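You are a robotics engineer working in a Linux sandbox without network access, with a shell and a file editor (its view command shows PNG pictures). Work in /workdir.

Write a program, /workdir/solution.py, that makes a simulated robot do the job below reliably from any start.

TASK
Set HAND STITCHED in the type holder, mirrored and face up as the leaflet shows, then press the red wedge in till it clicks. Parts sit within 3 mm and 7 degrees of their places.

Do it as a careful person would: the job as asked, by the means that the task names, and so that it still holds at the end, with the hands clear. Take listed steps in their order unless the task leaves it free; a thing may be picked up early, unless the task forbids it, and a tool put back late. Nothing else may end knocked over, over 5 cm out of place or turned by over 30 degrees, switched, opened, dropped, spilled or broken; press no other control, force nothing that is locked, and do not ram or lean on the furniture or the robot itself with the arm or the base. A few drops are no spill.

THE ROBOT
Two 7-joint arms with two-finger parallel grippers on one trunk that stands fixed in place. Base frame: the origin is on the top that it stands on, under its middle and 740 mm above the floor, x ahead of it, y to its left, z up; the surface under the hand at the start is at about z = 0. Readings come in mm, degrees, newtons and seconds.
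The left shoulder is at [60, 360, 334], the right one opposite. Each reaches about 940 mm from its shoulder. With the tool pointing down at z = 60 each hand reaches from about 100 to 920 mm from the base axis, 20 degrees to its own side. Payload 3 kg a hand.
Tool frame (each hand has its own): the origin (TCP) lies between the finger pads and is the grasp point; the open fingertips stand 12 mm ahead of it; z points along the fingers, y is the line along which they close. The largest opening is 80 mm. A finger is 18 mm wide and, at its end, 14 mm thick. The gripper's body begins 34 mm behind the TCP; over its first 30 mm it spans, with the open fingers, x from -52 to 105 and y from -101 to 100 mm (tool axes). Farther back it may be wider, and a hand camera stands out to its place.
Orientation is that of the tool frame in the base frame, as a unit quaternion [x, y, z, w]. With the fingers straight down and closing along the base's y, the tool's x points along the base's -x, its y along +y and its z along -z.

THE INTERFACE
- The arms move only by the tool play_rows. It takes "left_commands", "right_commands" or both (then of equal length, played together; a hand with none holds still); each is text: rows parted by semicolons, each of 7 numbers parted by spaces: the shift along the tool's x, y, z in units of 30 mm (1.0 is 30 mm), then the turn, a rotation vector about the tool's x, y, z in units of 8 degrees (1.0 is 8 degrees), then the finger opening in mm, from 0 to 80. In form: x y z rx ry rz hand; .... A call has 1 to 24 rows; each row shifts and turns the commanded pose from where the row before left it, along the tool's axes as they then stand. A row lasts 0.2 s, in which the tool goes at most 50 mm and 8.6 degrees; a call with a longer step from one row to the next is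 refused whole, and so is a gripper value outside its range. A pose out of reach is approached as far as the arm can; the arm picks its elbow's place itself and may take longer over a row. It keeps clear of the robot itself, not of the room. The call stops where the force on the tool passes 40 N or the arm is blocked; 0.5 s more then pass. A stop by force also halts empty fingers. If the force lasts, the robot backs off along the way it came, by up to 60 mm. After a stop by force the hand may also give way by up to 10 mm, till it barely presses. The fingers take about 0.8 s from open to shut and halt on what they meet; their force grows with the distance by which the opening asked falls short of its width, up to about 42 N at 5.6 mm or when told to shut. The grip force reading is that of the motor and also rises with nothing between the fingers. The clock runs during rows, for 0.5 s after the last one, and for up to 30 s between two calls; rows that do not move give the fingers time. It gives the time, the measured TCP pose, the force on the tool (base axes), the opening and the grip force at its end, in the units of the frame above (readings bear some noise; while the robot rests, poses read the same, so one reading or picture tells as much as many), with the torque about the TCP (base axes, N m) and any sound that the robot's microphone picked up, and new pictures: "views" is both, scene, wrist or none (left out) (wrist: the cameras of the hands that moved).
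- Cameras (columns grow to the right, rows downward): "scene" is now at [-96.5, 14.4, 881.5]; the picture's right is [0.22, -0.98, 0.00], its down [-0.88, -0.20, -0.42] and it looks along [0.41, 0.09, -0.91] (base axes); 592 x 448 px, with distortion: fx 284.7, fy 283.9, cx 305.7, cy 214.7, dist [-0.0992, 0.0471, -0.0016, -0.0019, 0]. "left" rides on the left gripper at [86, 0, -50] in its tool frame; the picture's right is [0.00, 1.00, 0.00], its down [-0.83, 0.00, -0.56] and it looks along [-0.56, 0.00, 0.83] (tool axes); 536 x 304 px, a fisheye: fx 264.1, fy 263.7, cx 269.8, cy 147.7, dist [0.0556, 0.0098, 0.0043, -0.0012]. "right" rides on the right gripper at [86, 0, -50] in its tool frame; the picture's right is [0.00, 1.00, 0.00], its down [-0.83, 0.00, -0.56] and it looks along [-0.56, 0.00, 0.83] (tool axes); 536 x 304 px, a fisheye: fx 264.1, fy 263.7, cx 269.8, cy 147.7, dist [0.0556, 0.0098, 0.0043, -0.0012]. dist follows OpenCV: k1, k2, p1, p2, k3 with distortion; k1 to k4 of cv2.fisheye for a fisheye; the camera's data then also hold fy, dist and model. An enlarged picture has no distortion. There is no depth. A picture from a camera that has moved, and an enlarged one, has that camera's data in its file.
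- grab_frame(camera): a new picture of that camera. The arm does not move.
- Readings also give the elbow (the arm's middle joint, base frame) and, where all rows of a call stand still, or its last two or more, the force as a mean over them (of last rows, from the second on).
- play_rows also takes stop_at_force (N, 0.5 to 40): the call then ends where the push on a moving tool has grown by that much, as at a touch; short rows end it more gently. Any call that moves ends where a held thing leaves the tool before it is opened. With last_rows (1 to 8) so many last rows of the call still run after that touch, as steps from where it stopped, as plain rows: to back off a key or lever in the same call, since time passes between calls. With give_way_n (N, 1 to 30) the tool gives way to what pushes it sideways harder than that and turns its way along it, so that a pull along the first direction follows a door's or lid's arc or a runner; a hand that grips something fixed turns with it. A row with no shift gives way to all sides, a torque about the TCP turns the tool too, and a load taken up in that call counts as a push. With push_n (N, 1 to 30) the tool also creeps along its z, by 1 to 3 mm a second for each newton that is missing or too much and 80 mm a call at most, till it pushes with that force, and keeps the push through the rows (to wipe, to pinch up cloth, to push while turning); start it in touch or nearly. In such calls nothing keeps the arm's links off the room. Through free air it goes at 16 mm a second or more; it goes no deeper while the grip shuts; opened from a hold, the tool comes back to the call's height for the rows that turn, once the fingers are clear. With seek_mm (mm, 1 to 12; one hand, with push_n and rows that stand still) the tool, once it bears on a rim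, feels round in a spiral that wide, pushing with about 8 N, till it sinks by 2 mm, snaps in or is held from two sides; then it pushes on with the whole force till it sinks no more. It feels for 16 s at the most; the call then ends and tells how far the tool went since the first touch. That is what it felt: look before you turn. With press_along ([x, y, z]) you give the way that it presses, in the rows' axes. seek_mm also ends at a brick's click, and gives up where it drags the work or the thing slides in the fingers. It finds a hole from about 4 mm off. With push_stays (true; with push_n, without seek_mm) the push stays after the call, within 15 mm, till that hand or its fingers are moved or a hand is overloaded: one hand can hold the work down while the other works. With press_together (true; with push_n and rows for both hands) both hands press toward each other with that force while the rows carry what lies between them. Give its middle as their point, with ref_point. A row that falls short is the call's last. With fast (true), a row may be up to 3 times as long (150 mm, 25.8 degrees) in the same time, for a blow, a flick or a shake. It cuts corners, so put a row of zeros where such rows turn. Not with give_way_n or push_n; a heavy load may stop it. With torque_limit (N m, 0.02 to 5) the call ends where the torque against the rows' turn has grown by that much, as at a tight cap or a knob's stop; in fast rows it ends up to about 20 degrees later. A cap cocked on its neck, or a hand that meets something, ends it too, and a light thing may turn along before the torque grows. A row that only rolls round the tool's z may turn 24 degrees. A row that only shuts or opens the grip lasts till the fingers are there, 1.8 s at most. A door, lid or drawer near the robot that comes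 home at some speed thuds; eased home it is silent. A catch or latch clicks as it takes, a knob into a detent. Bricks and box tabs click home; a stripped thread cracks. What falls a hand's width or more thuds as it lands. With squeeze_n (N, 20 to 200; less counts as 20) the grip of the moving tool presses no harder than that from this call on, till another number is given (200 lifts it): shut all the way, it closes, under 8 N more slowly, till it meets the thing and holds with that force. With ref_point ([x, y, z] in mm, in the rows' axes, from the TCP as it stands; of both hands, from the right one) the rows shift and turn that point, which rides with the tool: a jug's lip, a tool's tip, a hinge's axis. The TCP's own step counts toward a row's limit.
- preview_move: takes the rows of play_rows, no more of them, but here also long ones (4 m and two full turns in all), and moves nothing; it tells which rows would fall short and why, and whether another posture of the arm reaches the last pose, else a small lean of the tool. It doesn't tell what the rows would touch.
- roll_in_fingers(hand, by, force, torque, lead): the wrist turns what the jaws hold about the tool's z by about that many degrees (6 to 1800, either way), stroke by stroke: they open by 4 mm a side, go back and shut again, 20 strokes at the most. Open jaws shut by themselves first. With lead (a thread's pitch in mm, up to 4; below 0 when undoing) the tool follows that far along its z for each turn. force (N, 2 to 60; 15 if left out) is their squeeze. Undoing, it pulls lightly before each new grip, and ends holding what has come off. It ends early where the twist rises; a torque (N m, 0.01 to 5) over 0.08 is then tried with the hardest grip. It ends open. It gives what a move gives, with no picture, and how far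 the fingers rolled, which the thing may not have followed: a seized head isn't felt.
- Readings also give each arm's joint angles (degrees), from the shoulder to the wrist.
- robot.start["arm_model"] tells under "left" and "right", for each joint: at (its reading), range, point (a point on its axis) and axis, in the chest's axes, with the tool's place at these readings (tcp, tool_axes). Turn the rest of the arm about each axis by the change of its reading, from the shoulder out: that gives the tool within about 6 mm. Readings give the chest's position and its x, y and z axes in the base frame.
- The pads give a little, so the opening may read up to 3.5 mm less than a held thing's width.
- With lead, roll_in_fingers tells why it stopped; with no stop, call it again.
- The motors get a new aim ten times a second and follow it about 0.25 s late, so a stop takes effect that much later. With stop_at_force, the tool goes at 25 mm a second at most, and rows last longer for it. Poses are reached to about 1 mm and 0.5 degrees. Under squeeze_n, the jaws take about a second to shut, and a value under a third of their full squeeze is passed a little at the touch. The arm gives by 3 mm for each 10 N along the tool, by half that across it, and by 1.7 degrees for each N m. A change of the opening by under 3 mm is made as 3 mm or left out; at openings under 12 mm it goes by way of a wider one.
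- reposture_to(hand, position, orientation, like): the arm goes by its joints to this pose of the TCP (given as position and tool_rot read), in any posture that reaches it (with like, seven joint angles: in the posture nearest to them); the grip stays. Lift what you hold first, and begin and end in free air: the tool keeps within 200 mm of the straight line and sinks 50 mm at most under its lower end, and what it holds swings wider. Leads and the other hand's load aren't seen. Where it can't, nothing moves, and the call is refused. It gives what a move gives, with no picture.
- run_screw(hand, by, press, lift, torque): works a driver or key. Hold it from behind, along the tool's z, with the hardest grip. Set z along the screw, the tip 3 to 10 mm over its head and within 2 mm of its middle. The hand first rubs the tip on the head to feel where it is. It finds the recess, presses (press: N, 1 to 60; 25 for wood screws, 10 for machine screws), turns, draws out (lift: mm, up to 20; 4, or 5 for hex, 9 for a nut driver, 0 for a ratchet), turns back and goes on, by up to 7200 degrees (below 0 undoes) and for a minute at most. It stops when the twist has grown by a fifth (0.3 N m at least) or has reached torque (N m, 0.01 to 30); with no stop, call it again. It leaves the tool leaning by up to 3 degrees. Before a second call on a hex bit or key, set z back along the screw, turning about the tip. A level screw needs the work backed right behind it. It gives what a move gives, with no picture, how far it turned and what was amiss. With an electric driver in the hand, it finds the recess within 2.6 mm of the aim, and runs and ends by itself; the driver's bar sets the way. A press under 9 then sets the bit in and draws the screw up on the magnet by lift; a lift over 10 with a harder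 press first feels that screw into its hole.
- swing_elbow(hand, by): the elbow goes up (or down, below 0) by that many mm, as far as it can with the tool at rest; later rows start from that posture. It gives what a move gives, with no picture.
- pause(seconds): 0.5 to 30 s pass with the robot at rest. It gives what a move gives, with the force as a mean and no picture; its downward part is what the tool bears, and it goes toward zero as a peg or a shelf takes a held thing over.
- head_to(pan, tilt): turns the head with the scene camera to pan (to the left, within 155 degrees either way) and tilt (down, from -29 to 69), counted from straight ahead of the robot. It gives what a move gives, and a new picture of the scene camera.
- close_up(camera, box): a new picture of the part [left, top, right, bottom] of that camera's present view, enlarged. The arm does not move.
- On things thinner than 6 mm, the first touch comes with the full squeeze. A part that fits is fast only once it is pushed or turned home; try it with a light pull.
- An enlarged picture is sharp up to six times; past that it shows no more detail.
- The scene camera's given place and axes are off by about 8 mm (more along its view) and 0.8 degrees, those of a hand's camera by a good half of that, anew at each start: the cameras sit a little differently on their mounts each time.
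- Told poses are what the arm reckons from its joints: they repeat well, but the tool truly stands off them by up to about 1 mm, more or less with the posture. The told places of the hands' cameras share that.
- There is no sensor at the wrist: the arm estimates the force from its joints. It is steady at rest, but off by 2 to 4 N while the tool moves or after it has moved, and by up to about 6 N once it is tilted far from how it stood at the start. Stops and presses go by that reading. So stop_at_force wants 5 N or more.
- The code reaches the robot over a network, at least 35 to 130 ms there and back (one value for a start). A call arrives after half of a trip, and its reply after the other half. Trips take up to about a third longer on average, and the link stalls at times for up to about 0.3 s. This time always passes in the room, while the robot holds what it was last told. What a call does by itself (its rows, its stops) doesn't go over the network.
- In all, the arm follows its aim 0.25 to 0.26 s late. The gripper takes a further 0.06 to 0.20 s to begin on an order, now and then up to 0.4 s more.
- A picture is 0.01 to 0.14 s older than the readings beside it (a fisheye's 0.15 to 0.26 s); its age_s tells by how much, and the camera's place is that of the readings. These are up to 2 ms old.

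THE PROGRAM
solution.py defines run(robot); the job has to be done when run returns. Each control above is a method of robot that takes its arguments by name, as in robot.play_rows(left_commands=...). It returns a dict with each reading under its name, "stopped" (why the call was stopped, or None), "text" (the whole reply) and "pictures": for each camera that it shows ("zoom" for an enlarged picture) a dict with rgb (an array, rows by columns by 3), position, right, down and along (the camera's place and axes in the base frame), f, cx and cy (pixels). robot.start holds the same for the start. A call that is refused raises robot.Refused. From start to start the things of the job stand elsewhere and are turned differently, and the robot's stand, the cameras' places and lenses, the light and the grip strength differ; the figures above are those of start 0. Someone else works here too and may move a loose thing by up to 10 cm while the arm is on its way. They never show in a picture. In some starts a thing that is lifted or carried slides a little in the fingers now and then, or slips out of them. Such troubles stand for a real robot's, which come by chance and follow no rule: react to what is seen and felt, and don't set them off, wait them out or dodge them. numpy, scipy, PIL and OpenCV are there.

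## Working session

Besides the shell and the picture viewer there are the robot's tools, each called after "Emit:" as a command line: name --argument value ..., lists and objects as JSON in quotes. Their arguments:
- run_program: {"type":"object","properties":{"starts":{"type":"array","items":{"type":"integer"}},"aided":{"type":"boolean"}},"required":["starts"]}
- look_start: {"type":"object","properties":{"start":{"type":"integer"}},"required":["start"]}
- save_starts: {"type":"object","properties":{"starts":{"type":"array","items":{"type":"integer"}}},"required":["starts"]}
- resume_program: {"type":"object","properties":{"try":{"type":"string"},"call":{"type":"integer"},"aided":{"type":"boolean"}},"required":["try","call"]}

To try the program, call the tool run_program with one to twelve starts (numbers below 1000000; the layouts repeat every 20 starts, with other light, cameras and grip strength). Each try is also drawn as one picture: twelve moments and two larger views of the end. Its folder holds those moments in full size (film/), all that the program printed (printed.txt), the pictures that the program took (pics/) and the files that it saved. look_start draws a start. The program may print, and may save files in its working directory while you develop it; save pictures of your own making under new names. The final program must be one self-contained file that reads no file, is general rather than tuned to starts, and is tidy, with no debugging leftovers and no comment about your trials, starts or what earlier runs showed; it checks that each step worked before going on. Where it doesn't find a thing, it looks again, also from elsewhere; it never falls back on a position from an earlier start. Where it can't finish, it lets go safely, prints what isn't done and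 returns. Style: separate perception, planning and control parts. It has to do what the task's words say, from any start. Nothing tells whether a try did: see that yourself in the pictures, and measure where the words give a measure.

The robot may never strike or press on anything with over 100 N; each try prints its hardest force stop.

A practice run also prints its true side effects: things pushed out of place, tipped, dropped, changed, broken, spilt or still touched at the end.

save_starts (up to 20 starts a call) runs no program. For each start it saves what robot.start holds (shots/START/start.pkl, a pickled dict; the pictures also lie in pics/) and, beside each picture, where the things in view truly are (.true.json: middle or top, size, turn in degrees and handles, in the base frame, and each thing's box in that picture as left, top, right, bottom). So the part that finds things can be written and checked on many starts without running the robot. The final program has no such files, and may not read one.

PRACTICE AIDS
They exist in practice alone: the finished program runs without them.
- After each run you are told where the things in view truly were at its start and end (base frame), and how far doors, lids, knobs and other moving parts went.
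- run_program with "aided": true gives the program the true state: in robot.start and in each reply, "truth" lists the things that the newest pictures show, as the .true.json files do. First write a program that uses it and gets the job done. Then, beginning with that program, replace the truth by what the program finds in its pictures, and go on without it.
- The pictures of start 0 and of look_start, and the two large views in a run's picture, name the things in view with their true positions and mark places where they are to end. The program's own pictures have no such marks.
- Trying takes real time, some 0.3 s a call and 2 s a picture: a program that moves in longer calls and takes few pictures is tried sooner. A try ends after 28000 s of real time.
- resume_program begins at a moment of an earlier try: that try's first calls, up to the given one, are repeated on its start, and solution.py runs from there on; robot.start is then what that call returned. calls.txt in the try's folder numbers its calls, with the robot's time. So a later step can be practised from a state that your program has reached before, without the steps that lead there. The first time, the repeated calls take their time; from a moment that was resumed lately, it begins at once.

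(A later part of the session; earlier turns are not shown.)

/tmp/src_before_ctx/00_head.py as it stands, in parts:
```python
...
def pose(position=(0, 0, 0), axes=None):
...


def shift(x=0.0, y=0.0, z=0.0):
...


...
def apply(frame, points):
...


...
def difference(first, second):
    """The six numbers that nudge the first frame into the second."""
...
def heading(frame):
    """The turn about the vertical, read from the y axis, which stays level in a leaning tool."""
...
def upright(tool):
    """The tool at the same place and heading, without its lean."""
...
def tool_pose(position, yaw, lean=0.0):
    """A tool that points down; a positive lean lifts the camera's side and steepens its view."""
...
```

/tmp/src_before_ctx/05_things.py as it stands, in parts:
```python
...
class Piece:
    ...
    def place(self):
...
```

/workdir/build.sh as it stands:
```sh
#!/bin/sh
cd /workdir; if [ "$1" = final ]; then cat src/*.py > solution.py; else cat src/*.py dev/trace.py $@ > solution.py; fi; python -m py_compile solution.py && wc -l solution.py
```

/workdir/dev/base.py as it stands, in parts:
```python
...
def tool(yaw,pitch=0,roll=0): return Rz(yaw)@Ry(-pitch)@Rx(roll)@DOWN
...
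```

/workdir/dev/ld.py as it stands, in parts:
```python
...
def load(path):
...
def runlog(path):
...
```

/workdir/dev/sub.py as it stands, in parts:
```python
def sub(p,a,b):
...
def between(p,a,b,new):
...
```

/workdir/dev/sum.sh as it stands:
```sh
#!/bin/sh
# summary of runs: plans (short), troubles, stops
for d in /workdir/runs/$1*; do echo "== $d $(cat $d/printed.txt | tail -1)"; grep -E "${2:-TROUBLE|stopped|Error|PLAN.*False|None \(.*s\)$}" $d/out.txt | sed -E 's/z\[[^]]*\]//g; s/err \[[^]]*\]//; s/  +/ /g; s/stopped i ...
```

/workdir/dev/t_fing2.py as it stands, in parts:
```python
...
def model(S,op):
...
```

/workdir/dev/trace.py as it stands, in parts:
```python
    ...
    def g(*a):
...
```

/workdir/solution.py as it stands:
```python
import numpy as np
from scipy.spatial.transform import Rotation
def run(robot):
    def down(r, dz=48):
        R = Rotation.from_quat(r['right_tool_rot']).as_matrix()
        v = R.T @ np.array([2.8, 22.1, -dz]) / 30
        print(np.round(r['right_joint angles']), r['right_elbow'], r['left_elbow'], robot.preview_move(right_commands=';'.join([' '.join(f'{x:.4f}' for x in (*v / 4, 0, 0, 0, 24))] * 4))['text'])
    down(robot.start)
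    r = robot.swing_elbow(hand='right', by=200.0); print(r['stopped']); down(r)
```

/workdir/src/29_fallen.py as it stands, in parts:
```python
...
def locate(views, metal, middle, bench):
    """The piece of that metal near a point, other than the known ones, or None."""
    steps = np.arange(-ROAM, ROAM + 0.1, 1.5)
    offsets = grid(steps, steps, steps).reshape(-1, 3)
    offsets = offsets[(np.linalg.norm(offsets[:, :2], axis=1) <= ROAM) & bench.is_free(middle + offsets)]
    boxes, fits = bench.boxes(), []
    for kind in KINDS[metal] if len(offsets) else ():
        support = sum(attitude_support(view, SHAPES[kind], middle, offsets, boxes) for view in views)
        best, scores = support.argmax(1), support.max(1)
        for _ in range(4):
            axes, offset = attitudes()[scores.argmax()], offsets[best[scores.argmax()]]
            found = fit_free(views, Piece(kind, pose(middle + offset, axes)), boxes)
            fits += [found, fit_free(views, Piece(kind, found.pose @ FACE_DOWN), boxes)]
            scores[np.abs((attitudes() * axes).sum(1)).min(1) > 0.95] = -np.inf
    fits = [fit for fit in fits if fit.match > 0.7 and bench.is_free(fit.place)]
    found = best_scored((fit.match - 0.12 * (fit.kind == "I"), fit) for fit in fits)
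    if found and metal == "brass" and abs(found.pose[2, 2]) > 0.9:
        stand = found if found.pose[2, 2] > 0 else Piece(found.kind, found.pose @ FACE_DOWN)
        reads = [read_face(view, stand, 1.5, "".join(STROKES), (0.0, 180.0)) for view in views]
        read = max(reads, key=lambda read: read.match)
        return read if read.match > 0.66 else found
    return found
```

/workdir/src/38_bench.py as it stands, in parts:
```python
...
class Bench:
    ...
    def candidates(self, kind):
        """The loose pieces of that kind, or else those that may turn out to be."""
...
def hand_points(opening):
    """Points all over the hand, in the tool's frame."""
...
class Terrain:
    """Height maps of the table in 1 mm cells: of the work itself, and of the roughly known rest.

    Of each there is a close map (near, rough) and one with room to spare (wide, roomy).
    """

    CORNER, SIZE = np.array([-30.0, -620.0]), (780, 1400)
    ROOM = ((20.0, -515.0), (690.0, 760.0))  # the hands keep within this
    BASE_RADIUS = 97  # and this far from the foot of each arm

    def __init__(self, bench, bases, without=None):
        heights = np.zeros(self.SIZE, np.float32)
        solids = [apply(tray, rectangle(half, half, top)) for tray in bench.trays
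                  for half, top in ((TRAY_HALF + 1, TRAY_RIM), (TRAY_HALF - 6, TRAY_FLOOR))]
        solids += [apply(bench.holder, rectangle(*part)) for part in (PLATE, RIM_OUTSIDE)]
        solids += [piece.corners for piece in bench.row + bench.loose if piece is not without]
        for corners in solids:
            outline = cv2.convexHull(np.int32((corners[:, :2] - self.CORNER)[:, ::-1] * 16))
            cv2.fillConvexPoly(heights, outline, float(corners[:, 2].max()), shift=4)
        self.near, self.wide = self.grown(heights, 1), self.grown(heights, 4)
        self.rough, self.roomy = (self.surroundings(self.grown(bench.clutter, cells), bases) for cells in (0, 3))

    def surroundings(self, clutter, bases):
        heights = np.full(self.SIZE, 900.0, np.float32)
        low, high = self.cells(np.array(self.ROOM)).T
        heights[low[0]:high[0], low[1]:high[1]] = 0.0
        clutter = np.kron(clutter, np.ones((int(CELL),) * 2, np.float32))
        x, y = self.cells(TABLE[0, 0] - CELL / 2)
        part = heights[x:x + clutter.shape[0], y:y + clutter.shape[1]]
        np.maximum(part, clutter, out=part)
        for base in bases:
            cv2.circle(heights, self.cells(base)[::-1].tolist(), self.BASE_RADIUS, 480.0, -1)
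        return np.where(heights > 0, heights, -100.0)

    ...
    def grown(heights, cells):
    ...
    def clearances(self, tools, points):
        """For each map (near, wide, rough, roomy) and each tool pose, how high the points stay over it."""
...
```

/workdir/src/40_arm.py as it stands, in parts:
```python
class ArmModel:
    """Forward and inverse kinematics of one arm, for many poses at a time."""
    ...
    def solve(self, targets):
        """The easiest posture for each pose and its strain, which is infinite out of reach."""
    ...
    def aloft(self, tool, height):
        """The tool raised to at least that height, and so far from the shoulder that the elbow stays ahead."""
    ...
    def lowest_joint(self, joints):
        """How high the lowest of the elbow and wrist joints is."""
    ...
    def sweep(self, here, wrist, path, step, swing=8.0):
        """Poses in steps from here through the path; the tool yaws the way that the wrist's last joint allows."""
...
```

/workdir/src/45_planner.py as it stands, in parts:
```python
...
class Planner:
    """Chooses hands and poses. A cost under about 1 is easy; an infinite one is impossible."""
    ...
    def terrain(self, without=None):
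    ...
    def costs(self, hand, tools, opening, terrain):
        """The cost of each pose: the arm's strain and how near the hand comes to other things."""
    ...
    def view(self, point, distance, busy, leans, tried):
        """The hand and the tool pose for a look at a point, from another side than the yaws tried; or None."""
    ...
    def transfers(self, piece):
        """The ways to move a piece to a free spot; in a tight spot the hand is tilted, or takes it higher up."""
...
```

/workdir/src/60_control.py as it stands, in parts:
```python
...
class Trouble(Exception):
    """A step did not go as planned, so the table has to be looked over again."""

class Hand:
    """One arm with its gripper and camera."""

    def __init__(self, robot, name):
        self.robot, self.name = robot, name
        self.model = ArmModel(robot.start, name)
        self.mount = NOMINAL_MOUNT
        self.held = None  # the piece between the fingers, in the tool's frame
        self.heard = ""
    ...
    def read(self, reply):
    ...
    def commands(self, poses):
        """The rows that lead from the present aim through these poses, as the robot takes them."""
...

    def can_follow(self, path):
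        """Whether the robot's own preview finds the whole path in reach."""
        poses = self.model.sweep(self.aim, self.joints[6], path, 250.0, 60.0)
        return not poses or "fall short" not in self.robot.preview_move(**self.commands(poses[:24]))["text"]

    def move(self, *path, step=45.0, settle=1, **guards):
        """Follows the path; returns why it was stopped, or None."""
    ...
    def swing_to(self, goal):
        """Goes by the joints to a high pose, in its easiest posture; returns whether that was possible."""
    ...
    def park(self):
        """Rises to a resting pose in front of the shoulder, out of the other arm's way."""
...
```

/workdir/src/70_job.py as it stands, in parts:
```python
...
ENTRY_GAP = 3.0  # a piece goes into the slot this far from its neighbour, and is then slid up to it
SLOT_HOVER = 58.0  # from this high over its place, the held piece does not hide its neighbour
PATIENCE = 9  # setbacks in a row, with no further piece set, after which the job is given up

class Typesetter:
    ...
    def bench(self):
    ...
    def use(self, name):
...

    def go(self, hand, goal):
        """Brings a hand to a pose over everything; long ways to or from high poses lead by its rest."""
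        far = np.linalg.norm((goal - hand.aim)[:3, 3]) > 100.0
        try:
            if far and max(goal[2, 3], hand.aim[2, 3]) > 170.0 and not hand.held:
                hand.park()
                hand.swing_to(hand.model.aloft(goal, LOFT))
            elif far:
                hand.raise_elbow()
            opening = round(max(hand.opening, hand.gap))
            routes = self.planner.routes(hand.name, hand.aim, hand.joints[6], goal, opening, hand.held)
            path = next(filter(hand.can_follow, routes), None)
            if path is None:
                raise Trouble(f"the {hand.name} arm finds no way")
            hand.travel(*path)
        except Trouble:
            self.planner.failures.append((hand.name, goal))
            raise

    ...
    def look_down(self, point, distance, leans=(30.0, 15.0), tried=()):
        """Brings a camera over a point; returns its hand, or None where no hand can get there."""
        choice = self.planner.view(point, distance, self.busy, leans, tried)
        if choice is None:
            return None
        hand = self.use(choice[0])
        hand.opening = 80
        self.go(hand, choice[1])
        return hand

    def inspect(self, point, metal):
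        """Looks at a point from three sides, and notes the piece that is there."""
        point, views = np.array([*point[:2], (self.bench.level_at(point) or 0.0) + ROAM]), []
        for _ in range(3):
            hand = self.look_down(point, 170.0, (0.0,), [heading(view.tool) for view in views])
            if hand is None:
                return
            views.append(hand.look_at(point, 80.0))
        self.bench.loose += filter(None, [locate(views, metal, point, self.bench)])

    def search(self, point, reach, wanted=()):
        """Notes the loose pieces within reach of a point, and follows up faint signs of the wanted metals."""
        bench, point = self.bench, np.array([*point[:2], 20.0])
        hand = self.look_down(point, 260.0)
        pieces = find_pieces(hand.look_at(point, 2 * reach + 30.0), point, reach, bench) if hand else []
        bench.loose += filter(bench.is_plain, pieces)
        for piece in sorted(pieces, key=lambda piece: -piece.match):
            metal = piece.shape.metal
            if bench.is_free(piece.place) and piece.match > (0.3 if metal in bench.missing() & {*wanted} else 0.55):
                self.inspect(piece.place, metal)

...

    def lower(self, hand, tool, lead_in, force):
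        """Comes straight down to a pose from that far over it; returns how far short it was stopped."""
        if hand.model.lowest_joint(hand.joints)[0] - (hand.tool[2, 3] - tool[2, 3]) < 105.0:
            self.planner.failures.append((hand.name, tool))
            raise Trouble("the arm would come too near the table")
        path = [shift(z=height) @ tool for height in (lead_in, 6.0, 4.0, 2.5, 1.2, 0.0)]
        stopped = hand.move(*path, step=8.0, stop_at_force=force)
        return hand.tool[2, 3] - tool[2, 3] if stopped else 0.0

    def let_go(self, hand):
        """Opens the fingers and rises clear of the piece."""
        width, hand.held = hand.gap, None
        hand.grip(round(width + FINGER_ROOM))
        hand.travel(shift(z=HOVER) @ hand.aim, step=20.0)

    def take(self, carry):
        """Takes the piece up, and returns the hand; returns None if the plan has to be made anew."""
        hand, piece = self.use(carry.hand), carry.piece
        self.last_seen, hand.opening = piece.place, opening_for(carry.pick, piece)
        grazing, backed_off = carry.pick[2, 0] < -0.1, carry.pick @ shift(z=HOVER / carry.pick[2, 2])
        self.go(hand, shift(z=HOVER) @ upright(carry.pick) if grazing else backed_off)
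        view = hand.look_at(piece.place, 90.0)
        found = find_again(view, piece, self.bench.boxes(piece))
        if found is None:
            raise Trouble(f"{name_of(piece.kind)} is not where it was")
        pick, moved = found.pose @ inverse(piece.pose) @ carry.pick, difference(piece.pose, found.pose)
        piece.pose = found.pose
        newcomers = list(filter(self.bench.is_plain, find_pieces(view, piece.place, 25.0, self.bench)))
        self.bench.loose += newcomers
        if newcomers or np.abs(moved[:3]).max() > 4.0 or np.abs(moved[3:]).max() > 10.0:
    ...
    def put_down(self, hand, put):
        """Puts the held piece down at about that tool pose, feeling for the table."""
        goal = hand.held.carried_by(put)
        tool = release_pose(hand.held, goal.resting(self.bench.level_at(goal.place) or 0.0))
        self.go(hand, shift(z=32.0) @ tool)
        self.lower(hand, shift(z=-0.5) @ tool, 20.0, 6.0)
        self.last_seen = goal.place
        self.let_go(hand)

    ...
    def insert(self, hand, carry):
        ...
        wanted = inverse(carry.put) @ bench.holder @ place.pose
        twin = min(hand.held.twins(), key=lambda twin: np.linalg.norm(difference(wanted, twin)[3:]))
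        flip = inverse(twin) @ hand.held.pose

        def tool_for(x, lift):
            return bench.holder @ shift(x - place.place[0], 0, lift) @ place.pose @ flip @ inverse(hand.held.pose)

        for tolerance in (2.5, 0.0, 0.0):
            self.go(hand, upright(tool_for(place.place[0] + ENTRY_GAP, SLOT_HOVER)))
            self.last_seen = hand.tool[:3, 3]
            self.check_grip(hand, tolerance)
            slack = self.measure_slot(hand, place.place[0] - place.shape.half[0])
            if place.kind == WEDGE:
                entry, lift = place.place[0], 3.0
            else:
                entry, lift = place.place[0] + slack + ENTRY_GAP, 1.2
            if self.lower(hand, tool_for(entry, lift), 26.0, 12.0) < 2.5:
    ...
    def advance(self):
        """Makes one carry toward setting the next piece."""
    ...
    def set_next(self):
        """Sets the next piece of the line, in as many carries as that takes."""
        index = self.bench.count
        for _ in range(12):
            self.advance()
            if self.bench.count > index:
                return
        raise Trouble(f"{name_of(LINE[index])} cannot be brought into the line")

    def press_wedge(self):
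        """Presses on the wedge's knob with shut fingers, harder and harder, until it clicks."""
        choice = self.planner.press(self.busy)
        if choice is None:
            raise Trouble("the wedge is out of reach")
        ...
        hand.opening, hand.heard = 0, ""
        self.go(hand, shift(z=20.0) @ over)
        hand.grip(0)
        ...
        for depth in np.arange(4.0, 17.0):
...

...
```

Emit:
resume_program --try "runs/027_start196" --call 454

```text
start 196: the program ran to its end; ended at 735 s after 3 calls; force stops 0; side effects: none; picture: runs/028_start196/film.png
truly, at the start (base frame, mm): type holder middle [247.0, 179.0, 13.0], turned -40.0 degrees; spacer block middle [287.0, -168.0, 15.0], turned -93.0 degrees; letter d type middle [261.0, 470.0, 17.0], turned -95.0 degrees; letter e type middle [350.0, -170.0, 17.0], turned 42.0 degrees; letter h type middle [253.0, -164.0, 17.0], turned -57.0 degrees; letter c type middle [342.0, -123.0, 17.0], turned -91.0 degrees; letter t type middle [284.0, -70.0, 17.0], turned -115.0 degrees; letter i type middle [338.0, -82.0, 17.0], turned 146.0 degrees; letter t type middle [255.0, 420.0, 17.0], turned -97.0 degrees; letter s type middle [248.0, -63.0, 17.0], turned -94.0 degrees; spacer block middle [310.0, 464.0, 15.0], turned -91.0 degrees; letter d type middle [348.0, 359.0, 17.0], turned -93.0 degrees; letter n type middle [249.0, 371.0, 17.0], turned 86.0 degrees; letter a type middle [298.0, 365.0, 17.0], turned -91.0 degrees; letter h type middle [360.0, 458.0, 17.0], turned -91.0 degrees; spacer block middle [354.0, 408.0, 15.0], turned -8.0 degrees
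truly, at the end (base frame, mm): type holder middle [247.0, 179.0, 13.0], turned -40.0 degrees; spacer block middle [260.0, 168.0, 26.0], turned 140.0 degrees; letter d type middle [261.0, 470.0, 17.0], turned -95.0 degrees; letter e type middle [189.0, 227.0, 28.0], turned -40.0 degrees; letter h type middle [200.0, 218.0, 28.0], turned -40.0 degrees; letter c type middle [211.0, 209.0, 28.0], turned -40.0 degrees; letter t type middle [221.0, 200.0, 28.0], turned -40.0 degrees; letter i type middle [230.0, 193.0, 28.0], turned -40.0 degrees; letter t type middle [239.0, 186.0, 28.0], turned -40.0 degrees; letter s type middle [250.0, 176.0, 28.0], turned -40.0 degrees; spacer block middle [310.0, 464.0, 15.0], turned -91.0 degrees; letter d type middle [178.0, 236.0, 28.0], turned -40.0 degrees; letter n type middle [249.0, 371.0, 17.0], turned 86.0 degrees; letter a type middle [298.0, 365.0, 17.0], turned -91.0 degrees; letter h type middle [360.0, 458.0, 17.0], turned -91.0 degrees; spacer block middle [169.0, 244.0, 26.0], turned -40.0 degrees
[  49.   72.   42.   66.  -56.   35. -164.] [228.0, -82.9, 375.8] [-68.2, 358.1, 634.9] right hand would fall short: row 3, 4 (row 3: the arm would meet the robot's body; short by 4.0 mm and 0.0 degrees; no clear posture reaches the last pose from here)
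None
[  67.   62.   13.   69.  -14.   25. -182.] [168.2, -61.0, 409.0] [-68.2, 358.1, 634.9] right hand would fall short: row 4 (row 4: the arm would meet the robot's body; short by 13.0 mm and 0.0 degrees; no clear posture reaches the last pose from here)
```

```bash
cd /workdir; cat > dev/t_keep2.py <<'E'
exec(open('dev/ld.py').read())
import re
o=pickle.load(open('/workdir/runs/025_start16/probe.pkl','rb'))
P=hand_points(24); out=[]
for name,yaw,bearing,z,text in o:
    m=re.search(r'row (\d+): (.*?); short by ([\d.]+)',text)
    if not m or 'body' not in m[2] or int(m[1])<2: continue
    r=np.linspace(280,104,23)[int(m[1])-1]+float(m[3]); sgn=1 if name=='right' else -1
    d=np.array([np.cos(np.radians(bearing)),sgn*np.sin(np.radians(bearing)),0])
    p=apply(tool_pose(d*r+UP*z,yaw),P); p[:,1]*=sgn
    e=np.linalg.norm(p[:,:2],axis=1); k=e.argmin(); q=np.abs(p[:,:2]).max(1); j=q.argmin()
    if name=='right': print(yaw,bearing,z,f'r{r:.0f} euclid {e[k]:.0f} at',p[k].round(),f'max {q[j]:.0f} at',p[j].round())
p=apply(tool_pose((200.4,106.8,26.3+16),-95.1,25),P); e=np.linalg.norm(p[:,:2],axis=1); k=e.argmin(); q=np.abs(p[:,:2]).max(1); j=q.argmin(); print('D',e[k],p[k],q[j],p[j])
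E
python dev/t_keep2.py | sed -E 's/  +/ /g; s/\. / /g' | sort -k3,3n -k2,2n -k1,1n
```

```text
D 99.07884704842104 [ 90.13 41.15 123.09] 90.12782193105352 [ 90.13 41.15 123.09]
-180 -50 40 r183 euclid 91 at [ 84 -36 125.] max 84 at [ 84 -36 125.]
-150 -50 40 r207 euclid 100 at [ 52 -86 145.] max 74 at [ 72 -74 96.]
-120 -50 40 r203 euclid 94 at [ 57 -74 145.] max 74 at [ 57 -74 145.]
-90 -50 40 r174 euclid 90 at [ 88 -21 145.] max 85 at [ 64 -85 290.]
-60 -50 40 r215 euclid 101 at [ 61 -80 145.] max 75 at [ 70 -75 145.]
-30 -50 40 r208 euclid 96 at [ 49 -83 145.] max 83 at [ 49 -83 145.]
0 -50 40 r177 euclid 86 at [ 80 -32 145.] max 80 at [ 80 -75 145.]
30 -50 40 r207 euclid 100 at [ 52 -86 145.] max 74 at [ 72 -74 96.]
60 -50 40 r202 euclid 93 at [ 57 -73 106.] max 73 at [ 57 -73 106.]
90 -50 40 r158 euclid 80 at [ 47 -65 128.] max 65 at [ 58 -65 128.]
120 -50 40 r160 euclid 102 at [ 46 -91 96.] max 75 at [ 75 -74 118.]
150 -50 40 r160 euclid 94 at [ 82 -47 128.] max 71 at [ 71 -66 118.]
-150 -20 40 r180 euclid 88 at [ 88 12 106.] max 88 at [ 88 12 106.]
-120 -20 40 r206 euclid 99 at [ 87 -48 145.] max 87 at [ 87 -48 145.]
-90 -20 40 r203 euclid 94 at [ 87 -35 145.] max 87 at [ 87 -35 145.]
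-30 -20 40 r213 euclid 99 at [ 91 -38 145.] max 91 at [ 91 -38 145.]
0 -20 40 r208 euclid 96 at [ 83 -47 145.] max 83 at [ 83 -76 145.]
30 -20 40 r173 euclid 82 at [ 81 14 145.] max 80 at [ 80 -79 145.]
60 -20 40 r205 euclid 98 at [ 86 -48 145.] max 86 at [ 86 -48 145.]
90 -20 40 r201 euclid 92 at [ 85 -35 145.] max 85 at [ 85 -47 96.]
-180 -50 76 r180 euclid 88 at [ 82 -34 161.] max 82 at [ 82 -34 161.]
-150 -50 76 r207 euclid 100 at [ 52 -86 181.] max 74 at [ 72 -74 132.]
-120 -50 76 r203 euclid 94 at [ 57 -74 181.] max 74 at [ 57 -74 181.]
-90 -50 76 r174 euclid 90 at [ 88 -21 181.] max 85 at [ 64 -85 326.]
-30 -50 76 r208 euclid 96 at [ 49 -83 181.] max 83 at [ 49 -83 181.]
0 -50 76 r177 euclid 86 at [ 80 -32 181.] max 80 at [ 80 -75 181.]
30 -50 76 r207 euclid 100 at [ 52 -86 181.] max 74 at [ 72 -74 132.]
60 -50 76 r202 euclid 93 at [ 57 -73 142.] max 73 at [ 57 -73 142.]
90 -50 76 r158 euclid 80 at [ 47 -65 164.] max 65 at [ 58 -65 164.]
120 -50 76 r160 euclid 102 at [ 46 -91 132.] max 75 at [ 75 -74 154.]
150 -50 76 r160 euclid 94 at [ 82 -47 164.] max 71 at [ 71 -66 154.]
-150 -20 114 r168 euclid 78 at [ 76 16 180.] max 76 at [ 76 16 180.]
-90 -20 114 r195 euclid 86 at [ 79 -33 219.] max 79 at [ 79 -33 219.]
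30 -20 114 r167 euclid 77 at [ 75 16 219.] max 75 at [ 75 16 219.]
120 -20 114 r160 euclid 82 at [ 75 -34 202.] max 66 at [ 62 -66 180.]
```

View /workdir/runs/028_start196/film.png

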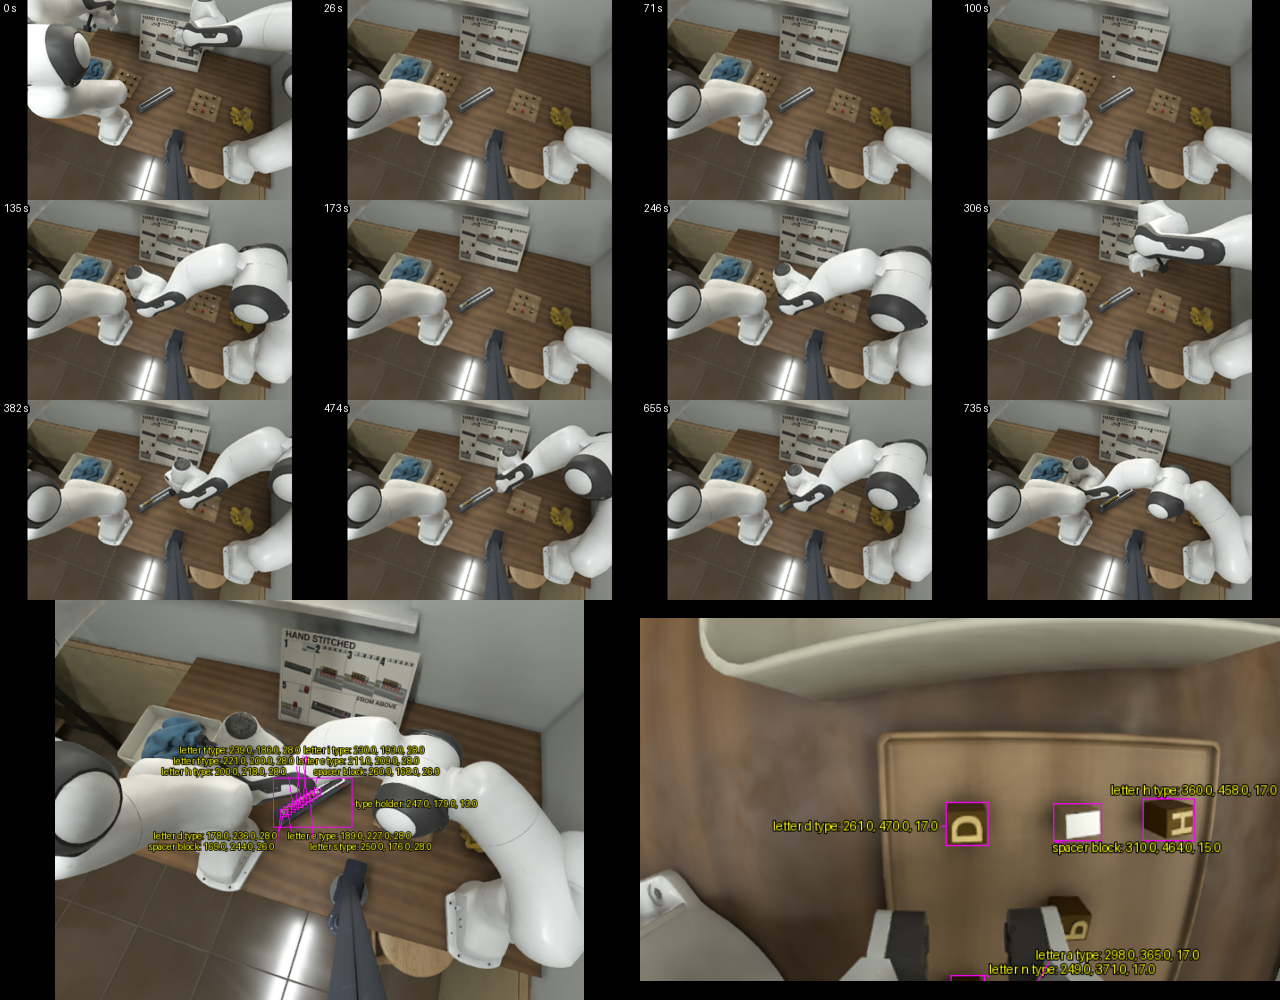

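```bash
cd /workdir && cat > /tmp/ed.py <<'E'
exec(open('/workdir/dev/sub.py').read())
sub('38_bench.py','''        self.rough, self.roomy = (self.surroundings(self.grown(bench.clutter, cells), bases) for cells in (0, 3))

    def surroundings(self, clutter, bases):
''','''        self.rough = self.surroundings(bench.clutter, bases, 95)
        self.roomy = self.surroundings(self.grown(bench.clutter, 3), bases, 101)

    def surroundings(self, clutter, bases, base_radius):
''')
sub('38_bench.py','self.BASE_RADIUS, 480.0','base_radius, 480.0')
sub('38_bench.py','''    BASE_RADIUS = 97  # and this far from the foot of each arm
''','')
sub('60_control.py','''class Hand:''','''class NoWay(Trouble):
    """A move was not begun, as the arm could not have finished it."""


class Hand:''')
between('70_job.py','    def go(self','        far = ','''    def go(self, hand, goal, *onward):
        """Brings a hand over everything to a pose from which it can go onward; long high ways lead by its rest."""
''')
sub('70_job.py','''            path = next(filter(hand.can_follow, routes), None)
            if path is None:
                raise Trouble(f"the {hand.name} arm finds no way")
''','''            path = next((path for path in routes if hand.can_follow(*path, *onward)), None)
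            if path is None:
                raise NoWay(f"the {hand.name} arm finds no way")
''')
sub('60_control.py','def can_follow(self, path):','def can_follow(self, *path):')
between('70_job.py','        choice = self.planner.view(','    def inspect(','''        for _ in range(4):
            choice = self.planner.view(point, distance, self.busy, leans, tried)
            if choice is None:
                break
            hand = self.use(choice[0])
            hand.opening = 80
            with suppress(NoWay):
                self.go(hand, choice[1])
                return hand
        return None

''')
between('70_job.py','    def lower(self','    def let_go(','''    def lower(self, hand, tool, lead_in, force):
        """Comes straight down to a pose from that far over it; returns how far short a touch stopped it."""
        if hand.model.lowest_joint(hand.joints)[0] - (hand.tool[2, 3] - tool[2, 3]) > 105.0:
            path = [shift(z=height) @ tool for height in (lead_in, 6.0, 4.0, 2.5, 1.2, 0.0)]
            if hand.move(*path, step=8.0, stop_at_force=force):
                return hand.tool[2, 3] - tool[2, 3]
            if np.linalg.norm((hand.tool - tool)[:3, 3]) < 3.5:
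                return 0.0
        hand.aim = hand.tool
        self.planner.failures.append((hand.name, tool))
        raise Trouble(f"the {hand.name} arm cannot come down far enough")

''')
sub('70_job.py','''        self.go(hand, shift(z=HOVER) @ upright(carry.pick) if grazing else backed_off)
''','''        try:
            self.go(hand, shift(z=HOVER) @ upright(carry.pick) if grazing else backed_off, carry.pick)
        except NoWay:
            return None
''')
sub('70_job.py','self.go(hand, shift(z=32.0) @ tool)','self.go(hand, shift(z=32.0) @ tool, tool)')
sub('70_job.py','self.go(hand, upright(tool_for(place.place[0] + ENTRY_GAP, SLOT_HOVER)))','self.go(hand, upright(tool_for(place.place[0] + ENTRY_GAP, SLOT_HOVER)), tool_for(place.place[0], 1.2))')
sub('70_job.py','self.go(hand, shift(z=20.0) @ over)','self.go(hand, shift(z=20.0) @ over, shift(z=-8.0) @ over)')
sub('70_job.py','for _ in range(12):\n            self.advance()','for _ in range(20):\n            self.advance()')
sub('70_job.py','PATIENCE = 9 ','PATIENCE = 12 ')
E
python /tmp/ed.py && ./build.sh && cp /tmp/plan_new_a.txt /tmp/plan_old_a.txt && cp /tmp/plan_new_b.txt /tmp/plan_old_b.txt && (OMP_NUM_THREADS=1 python dev/t_plan.py $(seq 20 29) > /tmp/plan_new_a.txt & OMP_NUM_THREADS=1 python dev/t_plan.py $(seq 30 39) > /tmp/plan_new_b.txt; wait; python - <<'E'
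import difflib
a=[l.split() for f in 'ab' for l in open(f'/tmp/plan_old_{f}.txt')]; b=[l.split() for f in 'ab' for l in open(f'/tmp/plan_new_{f}.txt')]
for x,y in zip(a,b):
    d=[(' '.join(x[i:j]),' '.join(y[k:l])) for t,i,j,k,l in difflib.SequenceMatcher(None,x[:-1],y[:-1]).get_opcodes() if t!='equal']
    print(x[0],' ; '.join(f'{p} => {q}' for p,q in d))
E
)
```

```text
2194 solution.py
20 
21 
22 Nr0.5 => N>r2.3 Nr0.5v
23 T(-0,6)r2.8 Tr0.3 => T(-0,-12)r3.0 Tr0.4
24 
25 
26 
27  => Tl1.2 Il1.4 T(-0,6)r2.6 ; Ir1.6 Tl1.6 =>  ; Dr1.6 => D>r3.0 Dr0.6
28 
29 
30 
31 D(-0,12)r3.8 Dr0.6 => D(-0,-12)r4.3 Dr0.3 N>r2.0
32 
33 Dr0.3 => Dr0.4
34 
35 
36 D(25,0)r4.2 => D(25,0)r4.9
37 
38 #>l4.3 #(-30,0)l1.9^90 #l0.9 => #>l5.7 #>l2.9 #(-30,0)l1.2 #l0.6
39 
```

```bash
cd /workdir; ./build.sh
```

```text
2194 solution.py
```

Emit:
run_program --starts '[216,187,198,183]'

```text
start 216: the program ran to its end; ended at 834 s after 781 calls; force stops 0; side effects: none; picture: runs/029_start216/film.png
truly, at the start (base frame, mm): type holder middle [247.0, 179.0, 13.0], turned -40.0 degrees; spacer block middle [287.0, -168.0, 15.0], turned -93.0 degrees; letter d type middle [261.0, 470.0, 17.0], turned -95.0 degrees; letter e type middle [350.0, -170.0, 17.0], turned 42.0 degrees; letter h type middle [253.0, -164.0, 17.0], turned -57.0 degrees; letter c type middle [342.0, -123.0, 17.0], turned -91.0 degrees; letter t type middle [284.0, -70.0, 17.0], turned -115.0 degrees; letter i type middle [338.0, -82.0, 17.0], turned 146.0 degrees; letter t type middle [255.0, 420.0, 17.0], turned -97.0 degrees; letter s type middle [248.0, -63.0, 17.0], turned -94.0 degrees; spacer block middle [310.0, 464.0, 15.0], turned -91.0 degrees; letter d type middle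 [348.0, 359.0, 17.0], turned -93.0 degrees; letter n type middle [249.0, 371.0, 17.0], turned 86.0 degrees; letter a type middle [298.0, 365.0, 17.0], turned -91.0 degrees; letter h type middle [360.0, 458.0, 17.0], turned -91.0 degrees; spacer block middle [354.0, 408.0, 15.0], turned -8.0 degrees
truly, at the end (base frame, mm): type holder middle [247.0, 179.0, 13.0], turned -40.0 degrees; spacer block middle [169.0, 244.0, 26.0], turned -40.0 degrees; letter d type middle [269.0, 161.0, 28.0], turned -40.0 degrees; letter e type middle [189.0, 227.0, 28.0], turned -40.0 degrees; letter h type middle [200.0, 218.0, 28.0], turned -40.0 degrees; letter c type middle [211.0, 209.0, 28.0], turned -40.0 degrees; letter t type middle [222.0, 200.0, 28.0], turned -40.0 degrees; letter i type middle [230.0, 193.0, 28.0], turned 140.0 degrees; letter t type middle [239.0, 186.0, 28.0], turned -40.0 degrees; letter s type middle [250.0, 177.0, 28.0], turned -40.0 degrees; spacer block middle [311.0, 125.0, 26.0], turned -40.0 degrees; letter d type middle [179.0, 236.0, 28.0], turned -40.0 degrees; letter n type middle [280.0, 151.0, 28.0], turned 140.0 degrees; letter a type middle [290.0, 143.0, 28.0], turned -40.0 degrees; letter h type middle [301.0, 133.0, 28.0], turned -40.0 degrees; spacer block middle [259.0, 168.0, 26.0], turned -40.0 degrees
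The line is set and the wedge has clicked in.

start 187: the program ran to its end; ended at 555 s after 379 calls; force stops 0; side effects: none; picture: runs/029_start187/film.png
truly, at the start (base frame, mm): type holder middle [314.0, 131.0, 13.0], turned 166.0 degrees; letter d type middle [265.0, 368.0, 17.0], turned -93.0 degrees; letter e type middle [342.0, -262.0, 17.0], turned -97.0 degrees; letter c type middle [348.0, -212.0, 17.0], turned -92.0 degrees; letter t type middle [304.0, -157.0, 17.0], turned -102.0 degrees; letter i type middle [341.0, -173.0, 17.0], turned 53.0 degrees; letter t type middle [261.0, 318.0, 17.0], turned -95.0 degrees; spacer block middle [315.0, 364.0, 15.0], turned -89.0 degrees; letter d type middle [356.0, 260.0, 17.0], turned -91.0 degrees; letter n type middle [257.0, 268.0, 17.0], turned 88.0 degrees; letter a type middle [306.0, 264.0, 17.0], turned -89.0 degrees; letter h type middle [365.0, 360.0, 17.0], turned -89.0 degrees; spacer block middle [360.0, 310.0, 15.0], turned -6.0 degrees; type leaflet middle [584.0, 70.0, 133.0], turned -86.0 degrees; second type case middle [298.0, -206.0, 5.0], turned -96.0 degrees; letter p type middle [311.0, 314.0, 17.0], turned -99.0 degrees
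truly, at the end (base frame, mm): type holder middle [314.0, 131.0, 13.0], turned 166.0 degrees; spacer block middle [233.0, 150.0, 26.0], turned -13.0 degrees; letter d type middle [287.0, 138.0, 28.0], turned 166.0 degrees; letter e type middle [387.0, 113.0, 28.0], turned 166.0 degrees; letter h type middle [374.0, 117.0, 28.0], turned 166.0 degrees; letter c type middle [360.0, 120.0, 28.0], turned 166.0 degrees; letter t type middle [347.0, 123.0, 28.0], turned 166.0 degrees; letter i type middle [336.0, 126.0, 28.0], turned -14.0 degrees; letter t type middle [324.0, 128.0, 28.0], turned 166.0 degrees; letter s type middle [311.0, 132.0, 28.0], turned 166.0 degrees; spacer block middle [299.0, 135.0, 26.0], turned 166.0 degrees; letter d type middle [401.0, 110.0, 28.0], turned 166.0 degrees; letter n type middle [273.0, 141.0, 28.0], turned 166.0 degrees; letter a type middle [259.0, 144.0, 28.0], turned 166.0 degrees; letter h type middle [246.0, 147.0, 28.0], turned -14.0 degrees; spacer block middle [413.0, 107.0, 26.0], turned -14.0 degrees
The line is set and the wedge has clicked in.

start 198: the program ran to its end; ended at 680 s after 477 calls; force stops 0; side effects: none; picture: runs/029_start198/film.png
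truly, at the start (base frame, mm): type holder middle [348.0, -80.0, 13.0], turned -133.0 degrees; spacer block middle [322.0, -376.0, 15.0], turned 169.0 degrees; letter d type middle [250.0, 239.0, 17.0], turned -100.0 degrees; letter e type middle [248.0, -341.0, 17.0], turned 11.0 degrees; letter h type middle [249.0, -375.0, 17.0], turned -95.0 degrees; letter c type middle [345.0, -305.0, 17.0], turned -86.0 degrees; letter t type middle [295.0, -255.0, 17.0], turned -95.0 degrees; letter i type middle [345.0, -255.0, 17.0], turned -96.0 degrees; letter t type middle [239.0, 190.0, 17.0], turned -103.0 degrees; letter s type middle [245.0, -255.0, 17.0], turned -88.0 degrees; spacer block middle [298.0, 229.0, 15.0], turned -96.0 degrees; letter d type middle [326.0, 121.0, 17.0], turned -98.0 degrees; letter n type middle [229.0, 142.0, 17.0], turned 81.0 degrees; letter a type middle [277.0, 131.0, 17.0], turned -96.0 degrees; letter h type middle [347.0, 218.0, 17.0], turned -96.0 degrees; spacer block middle [337.0, 169.0, 15.0], turned -13.0 degrees
truly, at the end (base frame, mm): type holder middle [348.0, -80.0, 13.0], turned -133.0 degrees; spacer block middle [337.0, -92.0, 26.0], turned 47.0 degrees; letter d type middle [329.0, -101.0, 28.0], turned -133.0 degrees; letter e type middle [399.0, -25.0, 28.0], turned -133.0 degrees; letter h type middle [390.0, -35.0, 28.0], turned -133.0 degrees; letter c type middle [380.0, -45.0, 28.0], turned -133.0 degrees; letter t type middle [371.0, -55.0, 28.0], turned -133.0 degrees; letter i type middle [363.0, -64.0, 28.0], turned -133.0 degrees; letter t type middle [355.0, -72.0, 28.0], turned -133.0 degrees; letter s type middle [346.0, -82.0, 28.0], turned -133.0 degrees; spacer block middle [417.0, -5.0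, 26.0], turned -133.0 degrees; letter d type middle [409.0, -14.0, 28.0], turned -133.0 degrees; letter n type middle [319.0, -111.0, 28.0], turned 47.0 degrees; letter a type middle [310.0, -122.0, 28.0], turned -133.0 degrees; letter h type middle [300.0, -132.0, 28.0], turned 47.0 degrees; spacer block middle [292.0, -141.0, 26.0], turned -133.0 degrees
The line is set and the wedge has clicked in.

start 183: the program ran to its end; ended at 786 s after 507 calls; force stops 0; side effects: none; picture: runs/029_start183/film.png
truly, at the start (base frame, mm): type holder middle [316.0, 93.0, 13.0], turned 6.0 degrees; spacer block middle [297.0, -269.0, 15.0], turned -80.0 degrees; letter d type middle [255.0, 378.0, 17.0], turned -88.0 degrees; letter e type middle [366.0, -273.0, 17.0], turned 168.0 degrees; letter h type middle [247.0, -276.0, 17.0], turned 100.0 degrees; letter c type middle [321.0, -219.0, 17.0], turned 163.0 degrees; letter t type middle [283.0, -170.0, 17.0], turned -87.0 degrees; letter i type middle [254.0, -194.0, 17.0], turned -6.0 degrees; letter t type middle [255.0, 328.0, 17.0], turned -90.0 degrees; letter s type middle [363.0, -240.0, 17.0], turned -23.0 degrees; spacer block middle [305.0, 377.0, 15.0], turned -84.0 degrees; letter d type middle [354.0, 277.0, 17.0], turned -86.0 degrees; letter n type middle [254.0, 278.0, 17.0], turned 93.0 degrees; letter a type middle [304.0, 277.0, 17.0], turned -84.0 degrees; letter h type middle [355.0, 377.0, 17.0], turned -84.0 degrees; spacer block middle [355.0, 327.0, 15.0], turned -1.0 degrees
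truly, at the end (base frame, mm): type holder middle [316.0, 93.0, 13.0], turned 6.0 degrees; spacer block middle [332.0, 94.0, 26.0], turned -174.0 degrees; letter d type middle [344.0, 96.0, 28.0], turned 6.0 degrees; letter e type middle [241.0, 85.0, 28.0], turned 6.0 degrees; letter h type middle [386.0, 100.0, 28.0], turned -174.0 degrees; letter c type middle [269.0, 88.0, 28.0], turned 6.0 degrees; letter t type middle [283.0, 89.0, 28.0], turned 6.0 degrees; letter i type middle [294.0, 90.0, 28.0], turned 6.0 degrees; letter t type middle [306.0, 91.0, 28.0], turned 6.0 degrees; letter s type middle [320.0, 93.0, 28.0], turned 6.0 degrees; spacer block middle [215.0, 83.0, 26.0], turned 6.0 degrees; letter d type middle [227.0, 84.0, 28.0], turned 6.0 degrees; letter n type middle [358.0, 97.0, 28.0], turned -174.0 degrees; letter a type middle [372.0, 98.0, 28.0], turned 6.0 degrees; letter h type middle [255.0, 87.0, 28.0], turned 6.0 degrees; spacer block middle [399.0, 100.0, 26.0], turned 6.0 degrees
The line is set and the wedge has clicked in.
```

```bash
cd /workdir; cat > dev/sum2.sh <<'E'
#!/bin/sh
/workdir/dev/sum.sh $1 'TROUBLE|stopped|Error|PREVIEW|None \(.*s\)$' ${2:-150} | grep -v " 6 6.0 F.*gap 0.0" | awk '{ if ($3=="PREVIEW" && prev=="PREVIEW") {n++; next} if (n) print "   (+" n " previews)"; n=0; prev=$3; print}' | sed -E 's/would fall short: row [0-9, ]*//; s/\/workdir\/runs\///'
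E
chmod +x dev/sum2.sh; dev/sum2.sh 029; grep PLAN runs/029_start216/out.txt | grep "PLAN 10" | sed -E 's/z\[[^]]*\]//g; s/  +/ /g; s/\. / /g' | cut -c1-170
```

```text
== 029_start183 The line is set and the wedge has clicked in.
 70.5 #47 find_again v13 <_ [304.5 377.3 14.9] h96.0 m0.93> => None (0.0s)
 70.5 #47 TROUBLE a spacer is not where it was
 716.9 #456 find_set v98 15 nominal 99.3 => None (0.0s)
 716.9 #456 TROUBLE the wedge is not in its place
== 029_start187 The line is set and the wedge has clicked in.
== 029_start198 The line is set and the wedge has clicked in.
 341.1 #241 find_again v56 <_ [ 320.5 -375.2 14.9] h168.6 m0.91> => None (0.0s)
 341.1 #241 TROUBLE a spacer is not where it was
== 029_start216 The line is set and the wedge has clicked in.
 445.4 #299 PREVIEW right hand (row 4: the arm would meet the other arm; short by 36.0 mm and 15.0 degrees; no clear postur
   (+22 previews)
 445.4 #321 TROUBLE the right arm finds no way
 445.4 #322 PREVIEW right hand (row 4: the arm would meet the other arm; short by 36.0 mm and 15.0 degrees; no clear postur
   (+22 previews)
 445.4 #344 TROUBLE the right arm finds no way
 462.6 #348 PREVIEW left hand (row 1: the arm would meet the robot's body; short by 64.0 mm and 0.0 degrees; another postur
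   (+23 previews)
 462.6 #371 TROUBLE the left arm finds no way
 469.9 #373 PREVIEW right hand (row 4: the arm would meet the other arm; short by 45.0 mm and 8.0 degrees; no clear post
   (+23 previews)
 469.9 #396 TROUBLE the right arm finds no way
 477.4 #398 PREVIEW eft hand (row 1: joint 4 at its end (1 is at the shoulder); short by 66.0 mm and 0.0 degrees; another p
   (+22 previews)
 477.4 #420 TROUBLE the left arm finds no way
 484.4 #422 PREVIEW right hand (row 5: the arm is stretched; short by 36.0 mm and 11.0 degrees; no clear posture reaches th
   (+21 previews)
 484.4 #443 TROUBLE the right arm finds no way
 484.4 #444 PREVIEW right hand (row 9: the arm would meet the other arm; short by 24.0 mm and 0.0 degrees; no clear posture re
   (+16 previews)
 484.4 #460 TROUBLE the right arm finds no way
 496.2 #462 PREVIEW left hand (row 1: the arm would meet the robot's body; short by 64.0 mm and 0.0 degrees; another postur
   (+23 previews)
 496.2 #485 TROUBLE the left arm finds no way
 503.7 #487 PREVIEW right hand (row 4: the arm would meet the other arm; short by 45.0 mm and 8.0 degrees; no clear post
   (+23 previews)
 503.7 #510 TROUBLE the right arm finds no way
 511.2 #512 PREVIEW eft hand (row 1: joint 4 at its end (1 is at the shoulder); short by 66.0 mm and 0.0 degrees; another p
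   (+22 previews)
 511.2 #534 TROUBLE the left arm finds no way
 518.4 #536 PREVIEW right hand (row 5: the arm is stretched; short by 36.0 mm and 11.0 degrees; no clear posture reaches th
   (+21 previews)
 518.4 #557 TROUBLE the right arm finds no way
 518.4 #558 PREVIEW right hand (row 9: the arm would meet the other arm; short by 24.0 mm and 0.0 degrees; no clear posture re
   (+16 previews)
 518.4 #574 TROUBLE the right arm finds no way
 707.5 #696 PREVIEW right hand (row 4: the arm is stretched; short by 31.0 mm and 12.0 degrees; another posture of the arm 
 445.4 #298 PLAN 10 Carry(4.92 right <D [261.9 469.1 15.7] h-95.0 m0.86> [[262 470.7 28.5] h-95.0 l25.0] -> [[328.6 239.3 23.5] h25.0 l25.0] False) (0.9s)
 445.4 #321 PLAN 10 Carry(6.92 right <D [261.9 469.1 15.7] h-95.0 m0.86> [[262 470.7 28.5] h-95.0 l25.0] -> [[328.6 239.3 23.5] h25.0 l25.0] False) (2.5s)
 445.4 #344 PLAN 10 Carry(7.04 left <D [261.9 469.1 15.7] h-95.0 m0.86> [[262.4 466.1 26.3] h-92.4 l25.0] -> [[412.5 238.4 21.3] h-32.4 l25.0] False) (2.3s)
 462.6 #371 PLAN 10 Carry(8.53 right <D [261.9 469.1 15.7] h-95.0 m0.86> [[256.7 467.4 26.7] h175.0 l-0.0] -> [[285 260.4 22 ] h175.0 l-0.0] False) (2.5s)
 469.9 #396 PLAN 10 Carry(8.65 left <D [261.9 469.1 15.7] h-95.0 m0.86> [[261.8 467.7 26.8] h-5.0 l-0.0] -> [[410 160 22.] h-35.0 l-0.0] False) (2.6s)
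 477.4 #420 PLAN 10 Carry(8.92 right <D [261.9 469.1 15.7] h-95.0 m0.86> [[262 470.7 28.5] h-95.0 l25.0] -> [[328.6 239.3 23.5] h25.0 l25.0] False) (2.6s)
 484.4 #443 PLAN 10 Carry(8.77 right <D [261.9 469.1 15.7] h-95.0 m0.86> [[256.7 467.4 26.7] h-5.0 l-0.0] -> [[327.1 235.9 22 ] h55.0 l-0.0] False) (2.5s)
 484.4 #460 PLAN 10 Carry(9.04 left <D [261.9 469.1 15.7] h-95.0 m0.86> [[262.4 466.1 26.3] h-92.4 l25.0] -> [[412.5 238.4 21.3] h-32.4 l25.0] False) (2.6s)
 496.2 #485 PLAN 10 Carry(10.53 right <D [261.9 469.1 15.7] h-95.0 m0.86> [[256.7 467.4 26.7] h175.0 l-0.0] -> [[285 260.4 22 ] h175.0 l-0.0] False) (2.6s)
 503.7 #510 PLAN 10 Carry(10.65 left <D [261.9 469.1 15.7] h-95.0 m0.86> [[261.8 467.7 26.8] h-5.0 l-0.0] -> [[410 160 22.] h-35.0 l-0.0] False) (2.7s)
 511.2 #534 PLAN 10 Carry(10.92 right <D [261.9 469.1 15.7] h-95.0 m0.86> [[262 470.7 28.5] h-95.0 l25.0] -> [[328.6 239.3 23.5] h25.0 l25.0] False) (2.7s)
 518.4 #557 PLAN 10 Carry(10.77 right <D [261.9 469.1 15.7] h-95.0 m0.86> [[256.7 467.4 26.7] h-5.0 l-0.0] -> [[327.1 235.9 22 ] h55.0 l-0.0] False) (2.8s)
 518.4 #574 PLAN 10 Carry(11.44 left <D [261.9 469.1 15.7] h-95.0 m0.86> [[264.5 466.7 27.4] h-12.8 l25.0] -> [[412.9 239.3 22.7] h-12.8 l25.0] False) (2.3s)
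 552.9 #592 PLAN 10 Carry(0.27 right <D [409.3 239.8 10.7] h-103.3 m0.87> [[408.7 237.2 23 ] h76.7 l-0.0] -> [[272.5 157 39 ] h140.1 l-0.0] True) (0.1s)
```

```bash
cd /workdir && cat > dev/t_d16.py <<'E'
exec(open('dev/ld.py').read())
L,V=runlog('029_start216')
b=[c[1][3] for c in L if c[0]=='find_pieces' and c[1][3].count==9][-1]; b.count=10
b.loose=[p for p in b.loose if p.place[1]>300 and not (p.kind=='_' and p.place[1]<430) or p.place[1]<0]
st=pickle.load(open('shots/16/start.pkl','rb')); pl=Planner({h:ArmModel(st,h) for h in HANDS}); pl.bench=b
D=b.candidates('D')[0]; print([(p.kind,p.place.round()) for p in b.loose if p.place[1]>300])
G=[]
pl.put_downs=lambda piece,grips:G.extend(grips)
pl.transfers(D); T=pl.terrain(D); out=[]
for h in HANDS:
    tools=[g[1] for g in G]; C=T.clearances(tools,hand_points(25)); J,S=pl.arms[h].solve(tools); tot=pl.costs(h,tools,25,T)+[g[0] for g in G]
    for k in np.argsort(tot)[:22]:
        t=tools[k]
        if np.isfinite(tot[k]):
            out.append((h,t,f'{h[0]} tot {tot[k]:.1f} grip {G[k][0]:.1f} strain {S[k]:.1f} yaw {heading(t):.0f} lean {G[k][2]} roll {np.degrees(np.arcsin(t[2,1])):.0f} {t[:3,3].round()} clr {C[:,k].round().clip(-99,99)} q {J[k].round()}'.replace('. ',' ').replace('  ',' ').replace('  ',' ')))
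pickle.dump(out,open('/tmp/d16.pkl','wb'))
open('/tmp/cands.py','w').write('CANDS='+repr([(h,t.round(5).tolist(),s) for h,t,s in out])+'\n')
E
python dev/t_d16.py; cat /tmp/cands.py > dev/probe.py; cat >> dev/probe.py <<'E'
def run(robot):
    import re
    hands = {n: Hand(robot, n) for n in HANDS}
    for h in hands.values(): h.park()
    for name, h in hands.items():
        for n, t, s in CANDS:
            if n != name: continue
            t = np.array(t)
            if name == 'right':
                st = tool_pose((340, 200, 200), heading(t))
                if np.linalg.norm(difference(st, h.aim)[3:]) > 30:
                    h.park(); h.swing_to(tool_pose((380, 0, 200), heading(t))); h.move(st)
            else:
                st = h.model.aloft(t, LOFT)
                if np.linalg.norm(difference(st, h.aim)[3:]) > 30: h.park(); h.swing_to(st)
            h.opening = 25
            x, y, _ = t[:3, 3]
            path = [pose((340, y - 60 * (name == 'right'), 90), t[:3, :3]), t @ shift(z=-50), t]
            poses = h.model.sweep(h.aim, h.joints[6], path, 250.0, 60.0)
            text = robot.preview_move(**h.commands(poses))['text']
            m = re.search(r'short: (.*)', text)
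            print(s, '|', len(poses), (m[1] if m else 'OK').replace('the arm would meet', 'meets').replace(' and 0.0 degrees', '').replace('posture of the arm reaches the last pose', '').replace('posture reaches the last pose from here', '').replace(' (1 is at the shoulder)', '')[:90], file=_OUT, flush=True)
        h.park()
E
./build.sh dev/probe.py
```

```text
[('H', array([361., 457.,  16.])), ('A', array([299., 364.,  16.])), ('N', array([250., 370.,  16.])), ('P', array([305., 414.,  16.])), ('D', array([262., 469.,  16.])), ('_', array([311., 463.,  15.]))]
2218 solution.py
```

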